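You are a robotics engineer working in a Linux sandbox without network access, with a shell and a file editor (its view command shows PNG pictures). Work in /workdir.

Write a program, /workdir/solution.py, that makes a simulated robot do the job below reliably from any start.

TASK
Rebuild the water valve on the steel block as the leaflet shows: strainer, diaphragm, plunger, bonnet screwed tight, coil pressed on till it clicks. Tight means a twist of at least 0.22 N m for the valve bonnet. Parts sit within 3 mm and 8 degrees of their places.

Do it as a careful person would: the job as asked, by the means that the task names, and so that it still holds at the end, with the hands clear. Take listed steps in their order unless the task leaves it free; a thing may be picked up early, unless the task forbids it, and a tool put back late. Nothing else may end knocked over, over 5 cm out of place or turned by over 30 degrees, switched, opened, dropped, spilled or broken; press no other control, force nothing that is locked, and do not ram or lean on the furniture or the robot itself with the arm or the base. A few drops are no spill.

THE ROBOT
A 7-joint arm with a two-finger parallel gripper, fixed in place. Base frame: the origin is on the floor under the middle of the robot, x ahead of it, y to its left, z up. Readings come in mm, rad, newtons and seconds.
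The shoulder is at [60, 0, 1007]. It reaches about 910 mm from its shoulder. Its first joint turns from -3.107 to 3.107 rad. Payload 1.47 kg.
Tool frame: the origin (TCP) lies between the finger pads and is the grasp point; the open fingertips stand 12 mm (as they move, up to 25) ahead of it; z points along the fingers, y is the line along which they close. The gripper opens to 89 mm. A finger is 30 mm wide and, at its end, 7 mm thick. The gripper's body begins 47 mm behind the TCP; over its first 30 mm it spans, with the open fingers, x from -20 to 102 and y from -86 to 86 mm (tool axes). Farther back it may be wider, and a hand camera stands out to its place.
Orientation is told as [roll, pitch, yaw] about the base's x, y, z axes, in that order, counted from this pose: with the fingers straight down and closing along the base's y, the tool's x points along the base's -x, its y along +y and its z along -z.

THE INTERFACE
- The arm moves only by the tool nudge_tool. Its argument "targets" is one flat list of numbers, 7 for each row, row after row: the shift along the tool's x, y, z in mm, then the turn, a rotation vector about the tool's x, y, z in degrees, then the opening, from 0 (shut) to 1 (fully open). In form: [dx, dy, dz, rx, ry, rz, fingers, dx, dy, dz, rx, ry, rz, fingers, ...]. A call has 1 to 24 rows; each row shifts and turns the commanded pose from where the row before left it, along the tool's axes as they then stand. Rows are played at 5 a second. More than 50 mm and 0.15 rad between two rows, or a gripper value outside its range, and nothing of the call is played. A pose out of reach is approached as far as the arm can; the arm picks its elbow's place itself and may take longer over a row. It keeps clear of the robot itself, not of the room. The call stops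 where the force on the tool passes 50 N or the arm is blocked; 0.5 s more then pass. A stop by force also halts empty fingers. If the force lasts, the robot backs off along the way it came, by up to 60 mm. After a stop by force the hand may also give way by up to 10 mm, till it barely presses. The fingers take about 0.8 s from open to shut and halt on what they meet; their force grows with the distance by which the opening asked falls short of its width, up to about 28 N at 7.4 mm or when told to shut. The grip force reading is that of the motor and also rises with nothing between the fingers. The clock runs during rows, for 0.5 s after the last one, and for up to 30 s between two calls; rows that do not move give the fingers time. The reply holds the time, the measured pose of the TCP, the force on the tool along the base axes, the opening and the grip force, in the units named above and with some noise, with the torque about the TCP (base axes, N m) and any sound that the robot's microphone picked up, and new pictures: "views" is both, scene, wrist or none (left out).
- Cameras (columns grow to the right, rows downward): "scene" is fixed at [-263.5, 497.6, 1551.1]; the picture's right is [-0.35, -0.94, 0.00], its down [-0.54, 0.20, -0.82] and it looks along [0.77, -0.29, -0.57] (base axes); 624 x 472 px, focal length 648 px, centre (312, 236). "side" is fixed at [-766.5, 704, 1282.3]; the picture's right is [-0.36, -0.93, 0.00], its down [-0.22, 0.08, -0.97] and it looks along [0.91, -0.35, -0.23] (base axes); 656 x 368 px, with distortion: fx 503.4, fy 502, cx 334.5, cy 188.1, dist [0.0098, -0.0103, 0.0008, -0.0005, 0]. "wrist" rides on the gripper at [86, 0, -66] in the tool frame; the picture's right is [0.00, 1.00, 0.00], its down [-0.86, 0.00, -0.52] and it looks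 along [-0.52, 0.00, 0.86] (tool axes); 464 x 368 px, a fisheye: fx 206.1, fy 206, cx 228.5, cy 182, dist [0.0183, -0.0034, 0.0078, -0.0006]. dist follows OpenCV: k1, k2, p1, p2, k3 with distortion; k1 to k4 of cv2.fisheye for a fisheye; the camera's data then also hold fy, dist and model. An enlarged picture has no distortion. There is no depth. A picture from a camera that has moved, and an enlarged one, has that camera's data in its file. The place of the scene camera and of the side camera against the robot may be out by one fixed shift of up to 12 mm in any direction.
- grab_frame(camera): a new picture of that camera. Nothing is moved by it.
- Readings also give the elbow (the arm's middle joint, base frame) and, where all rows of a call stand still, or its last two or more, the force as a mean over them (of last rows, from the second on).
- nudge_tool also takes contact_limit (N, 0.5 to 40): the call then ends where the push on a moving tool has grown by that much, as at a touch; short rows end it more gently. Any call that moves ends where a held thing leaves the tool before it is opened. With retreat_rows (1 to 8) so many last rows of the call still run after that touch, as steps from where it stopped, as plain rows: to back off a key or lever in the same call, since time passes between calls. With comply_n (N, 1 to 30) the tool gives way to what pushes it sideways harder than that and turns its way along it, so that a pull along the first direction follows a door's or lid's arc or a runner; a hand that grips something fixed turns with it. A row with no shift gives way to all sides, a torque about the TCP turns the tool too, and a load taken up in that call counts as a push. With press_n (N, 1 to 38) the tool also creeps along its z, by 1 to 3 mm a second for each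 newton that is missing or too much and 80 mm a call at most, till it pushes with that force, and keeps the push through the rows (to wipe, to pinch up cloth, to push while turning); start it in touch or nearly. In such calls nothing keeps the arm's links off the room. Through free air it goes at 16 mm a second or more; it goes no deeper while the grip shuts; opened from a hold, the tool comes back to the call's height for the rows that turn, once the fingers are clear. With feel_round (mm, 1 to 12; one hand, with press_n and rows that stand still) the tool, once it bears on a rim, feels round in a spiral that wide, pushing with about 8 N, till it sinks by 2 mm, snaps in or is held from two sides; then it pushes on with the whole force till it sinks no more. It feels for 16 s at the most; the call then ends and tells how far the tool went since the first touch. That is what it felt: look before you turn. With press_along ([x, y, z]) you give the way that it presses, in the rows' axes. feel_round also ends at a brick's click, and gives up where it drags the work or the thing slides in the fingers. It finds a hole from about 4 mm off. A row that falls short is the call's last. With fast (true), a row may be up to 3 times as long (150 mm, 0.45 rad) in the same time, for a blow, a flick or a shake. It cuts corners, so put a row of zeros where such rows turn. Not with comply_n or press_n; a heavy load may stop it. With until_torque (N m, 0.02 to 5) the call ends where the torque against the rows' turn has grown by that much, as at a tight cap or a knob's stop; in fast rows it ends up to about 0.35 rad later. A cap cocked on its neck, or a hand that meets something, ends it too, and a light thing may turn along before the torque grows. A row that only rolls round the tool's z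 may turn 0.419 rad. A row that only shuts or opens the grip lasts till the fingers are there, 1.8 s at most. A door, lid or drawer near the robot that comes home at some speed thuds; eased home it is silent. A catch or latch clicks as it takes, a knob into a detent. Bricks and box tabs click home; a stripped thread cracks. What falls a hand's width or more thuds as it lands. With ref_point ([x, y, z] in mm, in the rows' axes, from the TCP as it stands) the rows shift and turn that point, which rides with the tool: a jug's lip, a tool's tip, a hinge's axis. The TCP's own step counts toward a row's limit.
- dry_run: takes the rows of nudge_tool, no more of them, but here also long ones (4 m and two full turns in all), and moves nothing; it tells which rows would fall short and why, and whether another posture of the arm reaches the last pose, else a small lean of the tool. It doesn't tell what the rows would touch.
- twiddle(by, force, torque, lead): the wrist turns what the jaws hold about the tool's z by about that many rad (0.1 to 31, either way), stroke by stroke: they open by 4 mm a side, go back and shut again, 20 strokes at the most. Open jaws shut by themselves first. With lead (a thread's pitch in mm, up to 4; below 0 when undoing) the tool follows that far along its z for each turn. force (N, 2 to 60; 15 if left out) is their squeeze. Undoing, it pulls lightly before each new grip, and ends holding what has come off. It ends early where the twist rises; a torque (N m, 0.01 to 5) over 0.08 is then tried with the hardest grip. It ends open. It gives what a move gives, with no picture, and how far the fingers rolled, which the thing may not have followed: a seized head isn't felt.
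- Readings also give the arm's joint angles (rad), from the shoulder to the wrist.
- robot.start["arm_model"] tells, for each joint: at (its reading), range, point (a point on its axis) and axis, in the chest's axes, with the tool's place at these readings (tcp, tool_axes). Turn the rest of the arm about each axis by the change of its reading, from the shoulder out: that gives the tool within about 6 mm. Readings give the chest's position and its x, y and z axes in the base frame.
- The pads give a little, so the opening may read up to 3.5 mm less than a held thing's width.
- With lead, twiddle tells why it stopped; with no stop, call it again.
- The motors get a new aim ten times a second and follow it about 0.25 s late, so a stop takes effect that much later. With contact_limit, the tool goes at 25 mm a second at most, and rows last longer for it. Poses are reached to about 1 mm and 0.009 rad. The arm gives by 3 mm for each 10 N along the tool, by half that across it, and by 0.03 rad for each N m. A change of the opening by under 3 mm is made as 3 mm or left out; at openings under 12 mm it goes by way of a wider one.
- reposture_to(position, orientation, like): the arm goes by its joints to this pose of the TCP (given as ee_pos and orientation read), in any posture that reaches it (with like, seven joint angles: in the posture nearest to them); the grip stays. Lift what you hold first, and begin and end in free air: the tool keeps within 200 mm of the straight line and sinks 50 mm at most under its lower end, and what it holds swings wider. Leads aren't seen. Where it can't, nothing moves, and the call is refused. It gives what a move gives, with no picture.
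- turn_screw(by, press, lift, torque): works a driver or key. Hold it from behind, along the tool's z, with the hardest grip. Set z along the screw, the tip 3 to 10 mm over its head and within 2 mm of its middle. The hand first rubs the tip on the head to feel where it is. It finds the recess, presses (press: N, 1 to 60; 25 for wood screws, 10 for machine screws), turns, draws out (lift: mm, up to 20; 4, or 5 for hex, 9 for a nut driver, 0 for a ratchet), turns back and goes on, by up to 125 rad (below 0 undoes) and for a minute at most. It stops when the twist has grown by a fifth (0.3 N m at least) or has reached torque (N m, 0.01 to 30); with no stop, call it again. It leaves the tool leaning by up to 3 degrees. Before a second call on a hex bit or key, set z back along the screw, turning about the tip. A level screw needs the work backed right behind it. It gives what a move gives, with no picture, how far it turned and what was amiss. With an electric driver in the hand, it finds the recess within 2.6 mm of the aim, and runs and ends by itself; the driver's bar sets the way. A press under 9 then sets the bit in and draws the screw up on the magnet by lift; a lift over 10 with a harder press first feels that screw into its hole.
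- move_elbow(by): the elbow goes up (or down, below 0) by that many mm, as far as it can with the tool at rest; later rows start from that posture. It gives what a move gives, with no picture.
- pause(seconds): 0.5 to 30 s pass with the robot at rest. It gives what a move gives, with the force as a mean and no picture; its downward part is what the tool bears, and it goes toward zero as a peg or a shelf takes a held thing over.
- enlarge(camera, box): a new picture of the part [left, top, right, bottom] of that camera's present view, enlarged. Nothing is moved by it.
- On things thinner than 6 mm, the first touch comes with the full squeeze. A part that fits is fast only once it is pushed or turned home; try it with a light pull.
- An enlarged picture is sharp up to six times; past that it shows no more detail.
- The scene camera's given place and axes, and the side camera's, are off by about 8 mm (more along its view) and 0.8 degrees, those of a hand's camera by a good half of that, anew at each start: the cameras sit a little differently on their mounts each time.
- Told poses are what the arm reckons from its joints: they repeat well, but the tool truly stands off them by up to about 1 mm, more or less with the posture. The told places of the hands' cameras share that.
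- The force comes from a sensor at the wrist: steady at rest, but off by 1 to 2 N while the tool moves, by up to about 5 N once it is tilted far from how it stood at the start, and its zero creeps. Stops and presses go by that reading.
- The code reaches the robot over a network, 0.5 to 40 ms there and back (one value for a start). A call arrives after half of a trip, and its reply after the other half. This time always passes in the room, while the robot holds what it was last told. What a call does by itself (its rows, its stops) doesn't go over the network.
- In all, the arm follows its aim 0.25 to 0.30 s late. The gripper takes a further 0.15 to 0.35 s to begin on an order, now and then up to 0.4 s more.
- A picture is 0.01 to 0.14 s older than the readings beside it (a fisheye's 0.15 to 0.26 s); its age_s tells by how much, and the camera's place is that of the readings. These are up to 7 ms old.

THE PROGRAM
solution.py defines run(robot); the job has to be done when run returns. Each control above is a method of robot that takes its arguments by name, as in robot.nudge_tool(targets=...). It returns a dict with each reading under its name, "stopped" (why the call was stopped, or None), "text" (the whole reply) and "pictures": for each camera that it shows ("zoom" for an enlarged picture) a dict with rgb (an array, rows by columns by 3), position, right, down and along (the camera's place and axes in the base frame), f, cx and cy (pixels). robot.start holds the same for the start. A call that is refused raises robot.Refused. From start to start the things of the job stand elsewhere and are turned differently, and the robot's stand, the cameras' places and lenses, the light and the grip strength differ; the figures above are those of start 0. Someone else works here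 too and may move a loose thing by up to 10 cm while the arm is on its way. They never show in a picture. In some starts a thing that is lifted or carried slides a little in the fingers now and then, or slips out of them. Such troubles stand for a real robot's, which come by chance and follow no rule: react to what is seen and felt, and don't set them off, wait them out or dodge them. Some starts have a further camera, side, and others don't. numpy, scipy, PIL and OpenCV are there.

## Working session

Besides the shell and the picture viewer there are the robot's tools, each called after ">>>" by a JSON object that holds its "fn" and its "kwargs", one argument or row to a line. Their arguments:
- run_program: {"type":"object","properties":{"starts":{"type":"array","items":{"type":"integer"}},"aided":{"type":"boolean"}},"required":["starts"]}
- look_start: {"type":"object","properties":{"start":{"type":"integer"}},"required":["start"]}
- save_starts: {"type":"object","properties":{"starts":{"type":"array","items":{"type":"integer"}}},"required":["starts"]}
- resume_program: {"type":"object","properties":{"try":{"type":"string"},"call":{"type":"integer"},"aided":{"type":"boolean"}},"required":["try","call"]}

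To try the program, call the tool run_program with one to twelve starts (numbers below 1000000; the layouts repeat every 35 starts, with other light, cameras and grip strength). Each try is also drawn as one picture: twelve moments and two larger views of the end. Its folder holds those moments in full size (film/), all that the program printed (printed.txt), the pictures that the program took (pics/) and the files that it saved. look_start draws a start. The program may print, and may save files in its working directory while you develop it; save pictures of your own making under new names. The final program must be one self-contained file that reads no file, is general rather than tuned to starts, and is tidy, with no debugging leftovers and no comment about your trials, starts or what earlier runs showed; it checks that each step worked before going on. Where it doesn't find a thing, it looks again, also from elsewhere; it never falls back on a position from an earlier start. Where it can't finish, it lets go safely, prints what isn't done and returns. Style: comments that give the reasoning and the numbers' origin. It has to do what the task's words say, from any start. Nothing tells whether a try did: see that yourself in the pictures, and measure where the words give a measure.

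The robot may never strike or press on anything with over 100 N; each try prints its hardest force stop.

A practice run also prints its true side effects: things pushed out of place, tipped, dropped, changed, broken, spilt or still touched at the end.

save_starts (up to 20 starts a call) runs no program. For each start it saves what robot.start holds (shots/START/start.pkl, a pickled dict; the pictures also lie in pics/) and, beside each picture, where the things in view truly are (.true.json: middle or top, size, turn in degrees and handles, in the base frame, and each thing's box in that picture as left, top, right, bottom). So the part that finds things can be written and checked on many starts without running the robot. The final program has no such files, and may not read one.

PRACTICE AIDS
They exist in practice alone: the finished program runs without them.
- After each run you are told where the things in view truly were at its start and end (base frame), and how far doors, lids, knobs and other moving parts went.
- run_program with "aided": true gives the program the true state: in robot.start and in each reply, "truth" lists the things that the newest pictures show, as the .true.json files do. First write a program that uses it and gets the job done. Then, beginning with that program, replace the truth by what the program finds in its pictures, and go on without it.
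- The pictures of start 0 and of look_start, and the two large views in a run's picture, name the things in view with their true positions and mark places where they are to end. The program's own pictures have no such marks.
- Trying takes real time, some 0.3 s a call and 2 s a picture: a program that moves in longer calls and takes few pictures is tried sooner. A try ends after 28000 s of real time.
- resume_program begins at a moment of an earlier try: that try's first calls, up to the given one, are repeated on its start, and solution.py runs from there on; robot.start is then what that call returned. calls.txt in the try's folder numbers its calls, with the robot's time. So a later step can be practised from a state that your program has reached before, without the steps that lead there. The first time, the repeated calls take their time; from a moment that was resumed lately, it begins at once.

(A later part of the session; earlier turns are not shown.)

```bash
cd /workdir; ls; wc -l src/*; cat src/1_*.py src/2_*.py
```

```text
build.sh
dev
pics
runs
shots
solution.py
src
start0
tab.py
v
   220 src/1_geometry.py
   157 src/2_models.py
   303 src/3_vision.py
   198 src/4_arm.py
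   309 src/5_bench.py
   321 src/6_finder.py
   361 src/7_hands.py
   310 src/8_job.py
  2179 total
"""Rebuilds the water valve: strainer, diaphragm, plunger, bonnet and coil.

Every thing is a small model made of tubes and boxes. It is found by searching
pictures for the model's edges and measured by fitting those edges. The same
models keep the hand and the arm clear of everything that is not being handled.

Lengths are in mm, angles in rad, forces in N. A pose is a 4 x 4 matrix, in the
base frame unless its name says otherwise.
"""
from contextlib import suppress
from functools import partial
from itertools import chain, product

import cv2
import numpy as np
from numpy.linalg import inv, norm
from scipy.spatial import cKDTree
from scipy.spatial.transform import Rotation

DEG = np.pi / 180
UP = np.array([0.0, 0.0, 1.0])
FINGERS_DOWN = np.diag([-1.0, 1.0, -1.0])  # the tool's axes at orientation zero


class GiveUp(Exception):
    """The job cannot be finished; the message says why."""


class Upset(Exception):
    """A step went wrong in a way that a fresh look and another go may mend."""


# ---------------------------------------------------------------- poses

def turn(x=0.0, y=0.0, z=0.0):
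    """The pose that turns by the rotation vector (x, y, z)."""
    pose = np.eye(4)
    pose[:3, :3] = cv2.Rodrigues(np.array([x, y, z], float))[0]
    return pose


def shift(x=0.0, y=0.0, z=0.0):
    pose = np.eye(4)
    pose[:3, 3] = x, y, z
    return pose


def pose_of(position, axes=np.eye(3)):
    pose = shift(*position)
    pose[:3, :3] = axes
    return pose


def nudged(six):
    """The pose made of a shift (first three) and a rotation vector (last three)."""
    return shift(*six[:3]) @ turn(*six[3:])


def rotvec(pose):
    return Rotation.from_matrix(pose[:3, :3]).as_rotvec()


def carry(pose, points):
    return points @ pose[:3, :3].T + pose[:3, 3]


def unit(vectors):
    return vectors / np.maximum(norm(vectors, axis=-1, keepdims=True), 1e-9)


def midway(values):
    return (values.min() + values.max()) / 2


def wrap(angle, period=2 * np.pi):
    return (angle + period / 2) % period - period / 2


def heading(vector):
    return np.arctan2(vector[1], vector[0])


def tilt_of(pose):
    """How far the pose's z axis stands from upright."""
    return np.arccos(np.clip(pose[2, 2], -1, 1))


def circle(count):
    return np.arange(count) * 2 * np.pi / count


def grid(reach, step):
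    """Level offsets on a square grid that covers +-reach."""
    ticks = np.arange(-reach + step / 2, reach, step)
    return np.array([(x, y, 0.0) for x in ticks for y in ticks])


# ---------------------------------------------------------------- solids

SKIN = 0.25  # a line of sight that grazes a solid by less than this still passes


def slab_span(start, way, low, high):
    """The stretch of start + t * way that lies between low and high."""
    way = np.where(np.abs(way) < 1e-9, 1e-9, way)
    a, b = (low - start) / way, (high - start) / way
    return np.minimum(a, b), np.maximum(a, b)


class Box:
    def __init__(self, xs, ys, zs):
        self.low, self.high = np.sort(np.array([xs, ys, zs], float), axis=1).T

    def hides(self, points, ways):
        first, last = slab_span(points, ways, self.low + SKIN, self.high - SKIN)
        return np.maximum(first.max(1), 0) < np.minimum(last.min(1), 1)

    def distance(self, points):
        out = np.maximum(self.low - points, points - self.high)
        return norm(np.maximum(out, 0), axis=-1) + np.minimum(out.max(-1), 0)

    def surface(self, step):
        ticks = [np.linspace(a, b, int((b - a) / step) + 2) for a, b in zip(self.low, self.high)]
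        points = np.stack(np.meshgrid(*ticks), -1).reshape(-1, 3)
        return points[self.distance(points) > -1e-6]


class Tube:
    """An upright cylinder about (x, 0), hollow if it has a bore."""

    def __init__(self, radius, zs, bore=0.0, x=0.0):
        self.radius, self.zs, self.bore, self.axis = radius, zs, bore, np.array([x, 0.0])

    def span_within(self, radius, points, ways):
        off, ways = points[:, :2] - self.axis, ways[:, :2]
        square = (ways ** 2).sum(1) + 1e-9
        nearest = -(off * ways).sum(1) / square
        half = np.sqrt(np.maximum(nearest ** 2 - ((off ** 2).sum(1) - radius ** 2) / square, 0))
        return nearest - half, nearest + half

    def hides(self, points, ways):
        first, last = slab_span(points[:, 2], ways[:, 2], self.zs[0] + SKIN, self.zs[1] - SKIN)
        enters, leaves = self.span_within(self.radius - SKIN, points, ways)
        first, last = np.maximum(np.maximum(first, enters), 0), np.minimum(np.minimum(last, leaves), 1)
        if not self.bore:
            return first < last
        enters, leaves = self.span_within(self.bore + SKIN, points, ways)
        return (first < last) & ((first < enters) | (last > leaves))

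    def distance(self, points):
        aside = norm(points[..., :2] - self.axis, axis=-1) - self.radius
        along = np.maximum(self.zs[0] - points[..., 2], points[..., 2] - self.zs[1])
        return np.hypot(np.maximum(aside, 0), np.maximum(along, 0)) + np.minimum(np.maximum(aside, along), 0)

    def surface(self, step):
        heights = np.linspace(*self.zs, int((self.zs[1] - self.zs[0]) / step) + 2)
        return np.vstack([ring(self.radius, z, self.axis[0], step)[:, :3] for z in heights])


# An edge is a table of samples: three columns for a point, three for the edge's direction there.

def ring(radius, z, x=0.0, step=2.0):
    angles = circle(max(16, int(2 * np.pi * radius / step)))
    cos, sin = np.cos(angles), np.sin(angles)
    return np.c_[x + radius * cos, radius * sin, z + 0 * cos, -sin, cos, 0 * cos]


def line(a, b, step=2.0):
    a, b = np.array(a, float), np.array(b, float)
    count = max(2, int(norm(b - a) / step))
    along = (np.arange(count) + 1.0) / (count + 1)  # corners are left out: they have no direction
    return np.c_[a + along[:, None] * (b - a), np.tile(unit(b - a), (count, 1))]


def rectangle(xs, ys, z, step=2.0):
    corners = [(xs[0], ys[0], z), (xs[1], ys[0], z), (xs[1], ys[1], z), (xs[0], ys[1], z)]
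    return np.vstack([line(corners[i - 1], corners[i], step) for i in range(4)])


def box_edges(xs, ys, zs):
    posts = [line((x, y, zs[0]), (x, y, zs[1])) for x in xs for y in ys]
    return np.vstack(posts + [rectangle(xs, ys, z) for z in zs])


class Thing:
    """Solids and their visible edges, in the thing's own frame, and where it is (None: not known)."""

    def __init__(self, name, solids, edges=(), walls=(), pose=None):
        self.name, self.solids, self.walls, self.pose = name, solids, walls, pose
        self.edges = np.vstack([np.zeros((0, 6)), *edges])
        self.squeeze = 1.0  # a soft thing is narrower along its y while it is held
        self.riders = []  # things that sit on it, and so hide the same edges wherever it may have gone

    def hides(self, points, eye, pose=None):
        back = inv(self.pose if pose is None else pose)
        points = carry(back, points)
        ways = carry(back, eye) - points
        return np.any([solid.hides(points, ways) for solid in self.solids], axis=0)

    def distance(self, points):
        points = carry(inv(self.pose), points)
        return np.min([solid.distance(points) for solid in self.solids], axis=0)

    def outline(self, pose, eye, others=()):
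        """The edge samples that show from eye, with the two sides of each round wall."""
        own_eye = carry(inv(pose), eye)
        edges = [self.edges]
        for radius, low, high in self.walls:
            spread = np.arccos(min(1.0, radius / max(norm(own_eye[:2]), 1e-6)))
            for angle in heading(own_eye) + spread, heading(own_eye) - spread:
                x, y = radius * np.cos(angle), radius * np.sin(angle)
                edges.append(line((x, y, low), (x, y, high)))
        edges = np.vstack(edges)
        edges = edges[~self.hides(carry(pose, edges[:, :3]), eye, pose)] * np.tile([1, self.squeeze, 1], 2)
        for other in {*others, *self.riders}:
            along = pose @ inv(self.pose) @ other.pose if other in self.riders else None
            edges = edges[~other.hides(carry(pose, edges[:, :3]), eye, along)]
        return edges


# ---------------------------------------------------------------- the things
# Sizes are the parts' own, measured in close pictures to about 0.2 mm.

INLET_X, CHAMBER_X = -42.0, 20.0
BOARD_SIZE, BOARD_FLOOR, BOARD_RIM = (200.0, 140.0), 8.0, 14.0


def valve_body():
    """Origin under the middle of the steel block, x towards the outlet, the label at -y."""
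    solids = [Box((-85, 85), (-55, 55), (0, 13)), Box((-56, 56), (-28, 28), (13, 15.7)),
              Box((INLET_X, CHAMBER_X), (-10, 10), (15, 36)), Box((CHAMBER_X, 66), (-6, 6), (24, 36)),
              Tube(18, (15, 44), x=CHAMBER_X), Tube(18, (44, 53), 14.3, CHAMBER_X),
              Tube(13, (15, 42), x=INLET_X), Tube(13, (42, 55), 9.5, INLET_X)]
    edges = [rectangle((-85, 85), (-55, 55), 12.8, 6), rectangle((-42, 42), (-48, -34), 14.2, 4),
             rectangle((-55.9, 55.9), (-27.9, 27.9), 15.7, 5),
             ring(18, 53.2, CHAMBER_X), ring(14.3, 52.7, CHAMBER_X), ring(3.9, 44, CHAMBER_X),
             ring(13, 56, INLET_X), ring(9.5, 54.75, INLET_X), ring(5.9, 42.1, INLET_X)]
    return Thing("valve body", solids, edges)


def parts_board():
    """A tray with a ring-shaped socket on its floor. The ring's edges tell which way round it lies."""
    xs, ys = [(-side / 2, side / 2) for side in BOARD_SIZE]
    rims = [Box((x, x - 4 * np.sign(x)), ys, (0, BOARD_RIM)) for x in xs]
    rims += [Box(xs, (y, y - 4 * np.sign(y)), (0, BOARD_RIM)) for y in ys]
    socket = Box((51.5, 69.5), (-42.5, -24.5), (0, 15))
    edges = [ring(radius, 15, step=1.5) + (60.5, -33.5, 0, 0, 0, 0) for radius in (6, 9)]
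    return Thing("board", [Box(xs, ys, (0, BOARD_FLOOR)), *rims, socket], edges)


class Part(Thing):
    """A valve part. Its origin is the middle of its base and z is its axis.

    seat     its origin in the body's frame when it has been put in
    mouth    the height in that frame at which its base can first meet the valve
    rim      the lowest height in that frame at which its base can be caught on a rim
    grip     from above: (width held, fingertips' height over the base, place on the pads along tool x)
    waists   from the side: (width held, from, to along the axis)
    tips     the angles from upright, in degrees, at which it can also come to rest
    rights   the lean, in degrees, from which it safely rocks upright: at least 10 short of its tipping point
    colour   the name of its colour, and paint lines on the faces that have it
    key      the edges that show its turn about z, and repeat the turn after which it looks the same
    soft     whether it flattens in the grip (to a little over half its width) and springs back
    alike    whether its two ends look nearly alike, although only one way up is right
    """

    def __init__(self, name, solids, edges, walls, seat, mouth, rim, grip, waists, tips, rights,
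                 colour=None, paint=(), key=(), repeat=0.0, soft=False, alike=False):
        super().__init__(name, solids, [*edges, *key], walls)
        self.seat, self.mouth, self.rim, self.grip, self.waists = shift(*seat), mouth, rim, grip, waists
        self.tips, self.rights, self.colour, self.soft, self.alike = tips, rights * DEG, colour, soft, alike
        self.paint, self.key, self.repeat = Thing("paint", solids, paint), Thing("key", solids, key), repeat
        self.skin = np.vstack([solid.surface(4.0) for solid in solids])
        self.height = self.skin[:, 2].max()
        self.size = norm(self.skin - self.height / 2 * UP, axis=1).max()
        self.mirages = []  # places where it seemed to be, but a closer look said no

    def middle(self, pose=None):
        return carry(self.pose if pose is None else pose, self.height / 2 * UP)

    def doubt_at(self, pose):
        """What is taken off a find's share for each time that the part was wrongly seen there."""
        return 0.1 * sum(norm(self.middle(pose) - place) < 10 for place in self.mirages)

    def ways_up(self, pose):
        """The pose, and the same turned end for end if the part could be mistaken for that."""
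        return [pose] + [pose @ shift(z=self.height) @ turn(y=np.pi)] * self.alike

    def spins(self, degrees):
        return [turn(z=spin) for spin in np.arange(0, self.repeat or 1e-3, degrees * DEG)]

    def resting(self, pose):
        """The pose moved so that the part's middle is over the origin and it touches the ground there."""
        return shift(*-self.middle(pose)[:2], -carry(pose, self.skin)[:, 2].min()) @ pose

    def stances(self, tip):
        """The ways to rest on level ground with the axis tipped by so many degrees."""
        lying = 0 < tip < 180
        poses = [self.resting(turn(z=yaw) @ turn(y=tip * DEG) @ spin)
                 for yaw in circle(24 if lying else 1) for spin in self.spins(60 if lying else 20)]
        lowest = min(self.middle(pose)[2] for pose in poses)
        return [pose for pose in poses if self.middle(pose)[2] < lowest + 1]  # it does not balance on its key


def valve_parts():
    """In the leaflet's order. Tab along the body, terminal away from the label: both are yaw 0."""
    tab = (-7.4, 7.4), (-1.95, 1.95), (12.9, 26.4)
    terminal = (-8.9, 8.9), (13, 21.9), (8.1, 23.8)
    pins = [Box((x - 0.4, x + 0.4), (21.9, 28), (13.5, 18.4)) for x in (-5, 5)]
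    pin_edges = [line((x, *a), (x, *b), 2.5) for x in (-5.4, -4.6, 4.6, 5.4)
                 for a, b in (((22, 13.5), (28, 13.5)), ((28, 13.5), (28, 18.4)), ((28, 18.4), (22, 18.4)))]
    tab_lines = [line((-6, y, z), (6, y, z), 1) for y, z in ((0, 26.4), *product((-1.95, 1.95), (17, 23)))]
    strainer = Part(
        "strainer", [Tube(9.1, (0, 12.9)), Box(*tab)],
        [ring(9.1, z) for z in (1.15, 2.8, 10.7, 12.9)], [(9.1, 1, 12.9)],
        seat=(INLET_X, 0, 42), mouth=56, rim=51, grip=(3.9, 16.5, 5), waists=[(18.2, 1, 12.9)],
        tips=(90, 116), rights=35, colour="blue", paint=tab_lines, key=[box_edges(*tab)], repeat=np.pi)
    diaphragm = Part(
        "diaphragm", [Tube(14, (0, 3.2)), Tube(8, (3, 12.5)), Tube(8, (12.5, 19.5), 5.6)],
        [ring(14, 3), ring(8, 4.1), ring(8, 20.1), ring(5.55, 18.9)], [(8, 4.1, 20)],
        seat=(CHAMBER_X, 0, 44), mouth=54, rim=51, grip=(16, 12.5, 4), waists=[(16, 4, 20), (28, 0, 3.2)],
        tips=(110, 180), rights=48, colour="black", paint=[ring(11, 0), ring(11, 3.2)], soft=True)
    plunger = Part(
        "plunger", [Tube(5, (1.2, 26.8)), Tube(3.8, (0, 28))],
        [ring(5, z, step=1.5) for z in (1.2, 13.2, 14.8, 26.8)] + [ring(3.8, z) for z in (0, 28)], [(5, 1.2, 26.8)],
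        seat=(CHAMBER_X, 0, 57), mouth=64, rim=63, grip=(10, 13, 5), waists=[(10, 1, 26.8)],
        tips=(90,), rights=10)
    bonnet = Part(
        "bonnet", [Tube(22.7, (0, 19), 19), Tube(22.7, (12, 19)), Tube(13, (19, 23)), Tube(7.5, (23, 54.5)),
                   Tube(5.9, (54, 56))],
        [ring(23, 0.3), ring(23, 19.1), ring(13, 23.1), ring(13, 20.1), ring(7.5, 23.1), ring(7.5, 54.5),
         ring(5.9, 56)], [(23, 0.5, 19), (7.5, 23, 54.5)],
        seat=(CHAMBER_X, 0, 51), mouth=86, rim=54, grip=(46, 8, 0), waists=[(15, 24, 54.5)],
        tips=(90, 113), rights=20)
    coil = Part(
        "coil", [Tube(16, (0.8, 27.2), 9.5), Tube(15.2, (0, 2), 9.5), Tube(15.2, (1.5, 28), 8), Box(*terminal), *pins],
        [ring(16, z) for z in (0.85, 2.85, 25.15, 27.15)] + [ring(9.5, 0), ring(8, 1.5), ring(8, 28)], [(16, 1, 27)],
        seat=(CHAMBER_X, 0, 67.8), mouth=100, rim=75, grip=(32, 9, 0), waists=[(32, 1, 27)],
        tips=(90, 180), rights=28, colour="red", paint=[ring(12.5, 0), ring(12.5, 28)],
        key=[box_edges(*terminal), *pin_edges], repeat=2 * np.pi, alike=True)
    return [strainer, diaphragm, plunger, bonnet, coil]


FULL_OPENING = 88.7
EMPTY = 1.2  # shut fingers with nothing between them read less than this
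PAD_HALF = 15.0
CAMERA_AT = np.array([86.0, 0.0, -66.0])


def fingertip(opening):
    """How far the tips stand ahead of the TCP: 55 mm links carry them, 12 mm open and 25 mm shut."""
    return np.sqrt(55 ** 2 - (opening / 2 - 8.9) ** 2) - 30


def finger_boxes(opening):
    """Each finger's pad, its backing, and the link that rises outward from it."""
    boxes, tip = [], fingertip(opening)
    for side in -1, 1:
        for half, inner, outer, front, back in ((PAD_HALF, 0, 7, 0, 40), (8, 7, 13.5, 9, 50),
                                                (14, 0, 22, 40, 75), (6, 20, 36, 48, 95), (6, 36, 51, 57, 100)):
            ys = side * (opening / 2 + inner), side * (opening / 2 + outer)
            boxes.append(Box((-half, half), ys, (tip - back, tip - front)))
    return boxes


# The gripper's body and flange, the box on its back, the camera and the camera's strut.
HAND_BOXES = [Box((-26, 26), (-52, 52), (-85, -47)), Box((-38, 38), (-53, 53), (-200, -85)),
              Box((-56, -30), (-17, 17), (-120, -83)), Box((74, 108), (-13, 13), (-99, -66)),
              Box((38, 76), (-7, 7), (-128, -90))]
HAND_SKIN = np.vstack([box.surface(22.0) for box in HAND_BOXES])


def hand_skin(opening):
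    return np.vstack([HAND_SKIN] + [box.surface(7.0 if i % 5 < 2 else 14.0)
                                    for i, box in enumerate(finger_boxes(opening))])
```

```bash
cd /workdir; cat src/3_*.py
```

```text
# ---------------------------------------------------------------- pictures

EDGE_BINS = 8


class View:
    """A picture with its camera.

    mend is the hand camera's mounting error, shared by all its views and filled in by the
    calibration; fingers are what stood in the way when the picture was taken.
    """

    def __init__(self, picture, mend=np.eye(4), fingers=None):
        self.rgb, self.mend, self.fingers = picture["rgb"], mend, [fingers] if fingers else []
        u, _, vt = np.linalg.svd(np.array([picture["right"], picture["down"], picture["along"]], float).T)
        self.told = pose_of(picture["position"], u @ vt)
        self.focal = np.array([picture["f"], picture.get("fy", picture["f"])])
        self.centre = np.array([picture["cx"], picture["cy"]]) - 0.5  # told from the pixel's corner
        self.fisheye = np.array(picture["dist"]) if picture.get("model") == "fisheye" else None
        self.size = np.array(self.rgb.shape[1::-1])
        smooth = cv2.GaussianBlur(self.rgb.astype(np.float32), (0, 0), 0.8)
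        self.slopes = [cv2.Sobel(smooth, -1, dx, 1 - dx, scale=1 / 8) for dx in (1, 0)]
        self.steepness = np.sqrt((self.slopes[0] ** 2 + self.slopes[1] ** 2).sum(2))
        self.grain = max(float(np.percentile(self.steepness, 35)), 0.6)  # most of a picture is blank

    @property
    def camera(self):
        return self.told @ self.mend

    @property
    def eye(self):
        return self.camera[:3, 3]

    def bend(self, angle):
        return 1 + np.polyval(np.r_[self.fisheye[::-1], 0], angle ** 2)

    def project(self, points, camera=None):
        seen = carry(inv(self.camera if camera is None else camera), points)
        if self.fisheye is None:
            return seen[..., :2] / np.maximum(seen[..., 2:], 1.0) * self.focal + self.centre
        aside = norm(seen[..., :2], axis=-1, keepdims=True) + 1e-9
        angle = np.arctan2(aside, seen[..., 2:])
        return seen[..., :2] / aside * angle * self.bend(angle) * self.focal + self.centre

    def rays(self, pixels):
        flat = (np.asarray(pixels, float) - self.centre) / self.focal
        aside = norm(flat, axis=-1, keepdims=True) + 1e-9
        angle = np.arctan(aside) if self.fisheye is None else aside / self.bend(aside / self.bend(aside))
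        return np.concatenate([flat / aside * np.sin(angle), np.cos(angle)], -1) @ self.camera[:3, :3].T

    def on_level(self, pixels, height):
        rays = self.rays(pixels)
        return self.eye + rays * (height - self.eye[2]) / np.minimum(rays[..., 2:], -0.05)

    def inside(self, pixels, margin=3):
        return ((pixels >= margin) & (pixels < self.size - 1 - margin)).all(-1)

    def read(self, image, pixels):
        """The values of an image of this picture's size at the pixels."""
        u, v = np.clip(pixels, 0, self.size - 1).astype(int).T
        return image[v, u]

    def scale(self, point):
        """Pixels to the mm around a point."""
        pixels = self.project(np.array([point, point + self.camera[:3, 0]]))
        return norm(pixels[1] - pixels[0])

    def traced(self, thing, pose, others=()):
        """A thing's visible edge points (own frame), their pixels, and the edges' normals there."""
        edges = thing.outline(pose, self.eye, [*others, *self.fingers])
        pixels = self.project(carry(pose, edges[:, :3]))
        along = unit(self.project(carry(pose, edges[:, :3] + 0.1 * edges[:, 3:])) - pixels)
        return edges[:, :3], pixels, along[:, ::-1] * (1, -1)

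    def slope(self, pixels, ways):
        """The colour's steepness at rows of pixels, each row along its own way."""
        pixels = pixels.astype(np.float32)
        gx, gy = [cv2.remap(s, pixels, None, cv2.INTER_CUBIC) for s in self.slopes]
        return norm(gx * ways[:, None, :1] + gy * ways[:, None, 1:], axis=2)

    def edge_maps(self, slack):
        """For each of EDGE_BINS directions: how well an edge of it shows within slack pixels, 0 to 1.

        Part of the mean over all directions is taken off, or clutter would match everything.
        """
        strength = np.minimum(self.steepness / (8 * self.grain), 1) * (self.steepness > 2.5 * self.grain)
        kernel = cv2.getStructuringElement(cv2.MORPH_ELLIPSE, (2 * int(slack) + 1,) * 2)
        maps = []
        for angle in circle(EDGE_BINS) / 2:
            share = norm(self.slopes[0] * np.cos(angle) + self.slopes[1] * np.sin(angle), axis=2)
            share /= self.steepness + 1e-6
            maps.append(cv2.dilate((strength * share ** 8).astype(np.float32), kernel))
        maps = np.array([cv2.GaussianBlur(m, (0, 0), 0.3 + slack / 3) for m in maps])
        return maps - 0.5 * maps.mean(0)

    def colour(self, name):
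        """Where the picture has this colour, once its bright greys (the table) are made white."""
        rgb = cv2.GaussianBlur(self.rgb.astype(np.float32), (0, 0), 0.7) + 4
        light = rgb.mean(2)
        greys = (np.ptp(rgb, axis=2) < 0.3 * light) & (light > 30)
        bright = greys & (light >= np.percentile(light[greys], 70)) if greys.any() else light > 0
        r, g, b = np.moveaxis(rgb / np.median(rgb[bright], axis=0), 2, 0)
        return {"wood": (b < 0.68 * r) & (g > 0.5 * r) & (g < 0.88 * r) & (b < 0.9 * g) & (r > 0.2),
                "red": (g < 0.48 * r) & (b < 0.52 * r) & (r > 0.2),
                "blue": (r < 0.55 * b) & (g < 0.85 * b) & (b > 0.25),
                "black": np.maximum(np.maximum(r, g), b) < 0.33}[name]


def search(view, thing, stances, cells, reach, step, others=(), plane=np.eye(3)):
    """Tries a thing at every grid point within reach of each cell, in each stance.

    The grid is level, or spanned by the first two rows of plane. Returns (score, pose) for the
    best try of each cell, the best first. What shows of the thing is worked out once a cell,
    as it hardly changes within one.
    """
    if not len(cells):
        return []
    maps = view.edge_maps(max(1.0, 0.6 * step * view.scale(np.mean(cells, axis=0))))
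    offsets, found = grid(reach, step) @ plane, []
    for cell in cells:
        tries = []
        for stance in stances:
            pose = shift(*cell) @ stance
            points, _, normals = view.traced(thing, pose, others)
            if len(points) < 20:
                continue
            some = np.linspace(0, len(points) - 1, min(len(points), 90)).astype(int)
            bins = np.round(np.arctan2(normals[some, 1], normals[some, 0]) * EDGE_BINS / np.pi).astype(int)
            pixels = view.project(carry(pose, points[some]) + offsets[:, None])
            u, v = np.moveaxis(np.clip(np.round(pixels), 0, view.size - 1).astype(int), 2, 0)
            scores = (maps[bins % EDGE_BINS, v, u] * view.inside(pixels)).mean(1)
            tries.append((scores.max(), shift(*offsets[scores.argmax()]) @ pose))
        found += sorted(tries, key=lambda entry: -entry[0])[:1]
    return sorted(found, key=lambda entry: -entry[0])


class Match:
    """The picture's edges that lie nearest to a thing's, within reach pixels."""

    def __init__(self, view, thing, pose, reach, others=()):
        points, pixels, normals = view.traced(thing, pose, others)
        shown = view.inside(pixels)
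        self.view, self.points, self.pixels, self.normals = view, points[shown], pixels[shown], normals[shown]
        self.sought = self.normals
        if not shown.any():
            return
        steps = np.arange(-np.ceil(reach) - 0.5, np.ceil(reach) + 0.6, 0.5)
        probes = self.pixels[:, None] + self.normals[:, None] * steps[:, None]
        across, along = view.slope(probes, self.normals), view.slope(probes, self.normals[:, ::-1] * (1, -1))
        here = across[:, 1:-1]
        peaks = (here > across[:, :-2]) & (here >= across[:, 2:])
        peaks &= (here > 2.5 * view.grain) & (here > 1.8 * along[:, 1:-1])
        worth = peaks * np.sqrt(here) * np.exp(-(steps[1:-1] / reach) ** 2)
        rows, best = np.arange(len(worth)), worth.argmax(1) + 1
        before, top, after = (across[rows, best + k] for k in (-1, 0, 1))
        offsets = steps[best] + 0.25 * (before - after) / np.minimum(before - 2 * top + after, -1e-6)
        hit = worth.max(1) > 0
        self.pixels = (self.pixels + self.normals * offsets[:, None])[hit]
        self.points, self.normals = self.points[hit], self.normals[hit]

    def misses(self, pose, camera_change=np.eye(4)):
        pixels = self.view.project(carry(pose, self.points), self.view.camera @ camera_change)
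        return ((pixels - self.pixels) * self.normals).sum(1)


def evidence(view, thing, pose, others, miss):
    """The count of edge samples found within 0.4 mm, less `miss` for each one that is not.

    Unlike a share, this does not favour a pose that hides its telling edges and so misses nothing.
    """
    match = Match(view, thing, pose, max(1.5, 0.4 * view.scale(pose[:3, 3])), others)
    return len(match.points) - miss * (len(match.sought) - len(match.points))


def adjust(misses, doubt, start, noise):
    """Robust least squares for a few unknowns, each expected within its doubt of zero."""
    values = np.array(start, float)
    for _ in range(4):
        now = misses(values)
        slopes = np.array([misses(values + 1e-3 * d) - now for d in np.diag(doubt)]).T * 1e3
        # Neighbouring edge samples err together, so four of them count as one.
        weights = 0.25 / (noise ** 2 + now ** 2)
        normal = slopes.T @ (slopes * weights[:, None]) + np.eye(len(values))
        values -= doubt * np.linalg.solve(normal, slopes.T @ (weights * now) + values / doubt)
    return values


def fit(views, thing, guess, doubt, reach, others=(), about=None):
    """Fits a thing's edges, which lie within reach mm of the guess.

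    doubt tells how far the guess may be out along and round the axes of the frame `about`
    (the thing's own if left out). Returns the pose and the share of its edges that show there.
    """
    about = guess if about is None else about
    doubt, inner = np.maximum(doubt, 1e-4), inv(about) @ guess
    scales = [view.scale(guess[:3, 3]) for view in views]

    def posed(six):
        return about @ nudged(six) @ inner

    six, fine = np.zeros(6), 0.3 if len(views) == 1 else 0.5  # the arm's error differs from view to view
    for mm in *np.geomspace(reach, fine + 0.05, 5), fine + 0.05:
        reaches = [max(1.5, mm * scale) for scale in scales]
        matches = [Match(view, thing, posed(six), px, others) for view, px in zip(views, reaches)]
        if sum(len(match.points) for match in matches) < 12:
            return guess, 0.0
        six = adjust(lambda v: np.concatenate([m.misses(posed(v)) for m in matches]), doubt, six,
                     max(0.5, np.mean(reaches) / 3))
    # The share is that of the direction in which it is lowest: one long straight edge proves nothing.
    found = np.vstack([m.normals[np.abs(m.misses(posed(six))) < max(0.8, fine * scale)]
                       for m, scale in zip(matches, scales)])
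    sought = np.vstack([match.sought for match in matches])
    shares = np.linalg.eigvals(np.linalg.solve(sought.T @ sought + 2 * np.eye(2), found.T @ found))
    return posed(six), shares.real.min()


def crossing(eyes, points):
    """The point nearest to the lines of sight from each eye through its point."""
    across = [np.eye(3) - np.outer(way, way) for way in unit(np.subtract(points, eyes))]
    return np.linalg.solve(sum(across), sum(a @ eye for a, eye in zip(across, eyes)))


def find_board(view, height=None):
    """The board's pose from its wooden outline, or None. Its known size tells its height if that is not given."""
    wood = cv2.morphologyEx(view.colour("wood").astype(np.uint8), cv2.MORPH_OPEN, np.ones((2, 2)))
    wood = cv2.morphologyEx(wood, cv2.MORPH_CLOSE, np.ones((3, 3)))
    best, least = None, 0.15
    for contour in cv2.findContours(wood, cv2.RETR_EXTERNAL, cv2.CHAIN_APPROX_NONE)[0]:
        pixels = contour[:, 0].astype(float)
        if cv2.contourArea(contour) < 600 or not view.inside(pixels, 1).all():
            continue
        level = view.eye[2] - 500 if height is None else height + BOARD_RIM - 3
        outline = view.on_level(pixels, level)[:, :2].astype(np.float32)
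        middle, sides, angle = cv2.minAreaRect(outline)
        ratios = np.sort(sides)[::-1] / BOARD_SIZE
        top = np.r_[middle, level]
        if height is None:
            top, ratios = view.eye + (top - view.eye) / ratios.mean(), ratios / ratios.mean()
        # A wrong shape, ragged corners and a hollow outline all count against a patch.
        area = sides[0] * sides[1]
        fault = np.abs(ratios - 1).max() + 0.6 * (1 - cv2.contourArea(cv2.convexHull(outline)) / area)
        fault += 0.2 * (1 - cv2.contourArea(outline) / area)
        if fault < least:
            yaw = (angle + 90 * (sides[0] < sides[1])) * DEG
            best, least = shift(*top - (BOARD_RIM - 3) * UP) @ turn(z=yaw), fault
    return best


def patches(view, pixels):
    """The 9 x 9 grey values round each of the rows of pixels, scaled so that a dot product tells likeness."""
    spots = pixels.astype(np.float32)[:, :, None] + grid(4.5, 1)[:, :2].astype(np.float32)
    grey = cv2.remap(view.rgb.mean(2, dtype=np.float32), spots.reshape(len(spots), -1, 2), None, cv2.INTER_LINEAR)
    grey = grey.reshape(spots.shape[:3])
    return unit(grey - grey.mean(2, keepdims=True))


def stereo_points(first, second):
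    """Corners of the first view, each placed along its ray where the second view clearly shows it too."""
    corners = cv2.goodFeaturesToTrack(cv2.cvtColor(first.rgb, cv2.COLOR_RGB2GRAY), 1200, 0.01, 3)
    nearness, points = np.linspace(1 / 2000, 1 / 80, 170), [np.zeros((0, 3))]  # steps of half a pixel
    for here in np.array_split(corners, len(corners) // 100 + 1) if corners is not None else []:
        tries = first.eye + first.rays(here) / nearness[:, None]
        likeness = (patches(first, here) * patches(second, second.project(tries))).sum(2)
        rows, best = np.arange(len(here)), likeness[:, 1:-1].argmax(1) + 1
        before, top, after = (likeness[rows, best + k] for k in (-1, 0, 1))
        rival = np.where(np.abs(np.arange(len(nearness)) - best[:, None]) > 4, likeness, 0).max(1)
        best = best + 0.5 * np.clip((before - after) / np.minimum(before - 2 * top + after, -1e-6), -1, 1)
        depth = 1 / np.interp(best, np.arange(len(nearness)), nearness)
        clear = (top > 0.88) & (1 - rival > 2.5 * (1 - top))
        points.append((first.eye + first.rays(here[:, 0]) * depth[:, None])[clear])
    points = np.vstack(points)
    return points[~np.any([f.hides(points, view.eye) for view in (first, second) for f in view.fingers], axis=0)]


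def leaning_sheet(points, table, eye):
    """The leaflet as a thick slab behind the plane that most of the raised corners share, or None."""
    random, best = np.random.default_rng(0), np.zeros(len(points), bool)
    high = points[:, 2] > table + 75  # lower ones may belong to the valve or its parts
    for _ in range(300 * (high.sum() >= 12)):
        a, b, c = random.choice(points[high], 3, replace=False)
        normal = unit(np.cross(b - a, c - a))
        near = np.abs((points - a) @ normal) < 5
        # Its stand leans it at about 60 degrees.
        if 0.3 < abs(normal[2]) < 0.7 and near.sum() + near[high].sum() > best.sum() + best[high].sum():
            best = near
    if best.sum() < 25 or best[high].sum() < 12:
        return None
    middle = points[best].mean(0)
    normal = np.linalg.svd(points[best] - middle, full_matrices=False)[2][2]
    normal *= np.sign(normal[2])
    level = unit(np.cross(UP, normal))
    slope = np.cross(normal, level)
    pose = pose_of(middle - slope * (middle[2] - table) / slope[2], np.c_[level, slope, normal])
    along = carry(inv(pose), points[best])[:, 0]
    along = along[np.abs(along - np.median(along)) < 400]
    # It is an A3 sheet whose print ends within 20 mm of its edges. An end close to the camera was
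    # seen whole; at a far end the rest of the 420 mm may be hidden. 130 mm behind it take in its stand.
    ends = np.array([along.min(), along.max()])
    seen = np.abs(ends - carry(inv(pose), eye)[0]) < 150
    ends += np.where(seen & ~seen[::-1], 20, max(20, 400 - np.ptp(ends))) * (-1, 1)
    return Thing("leaflet", [Box(ends, (0, 310), (-130, 3))], pose=pose)
```

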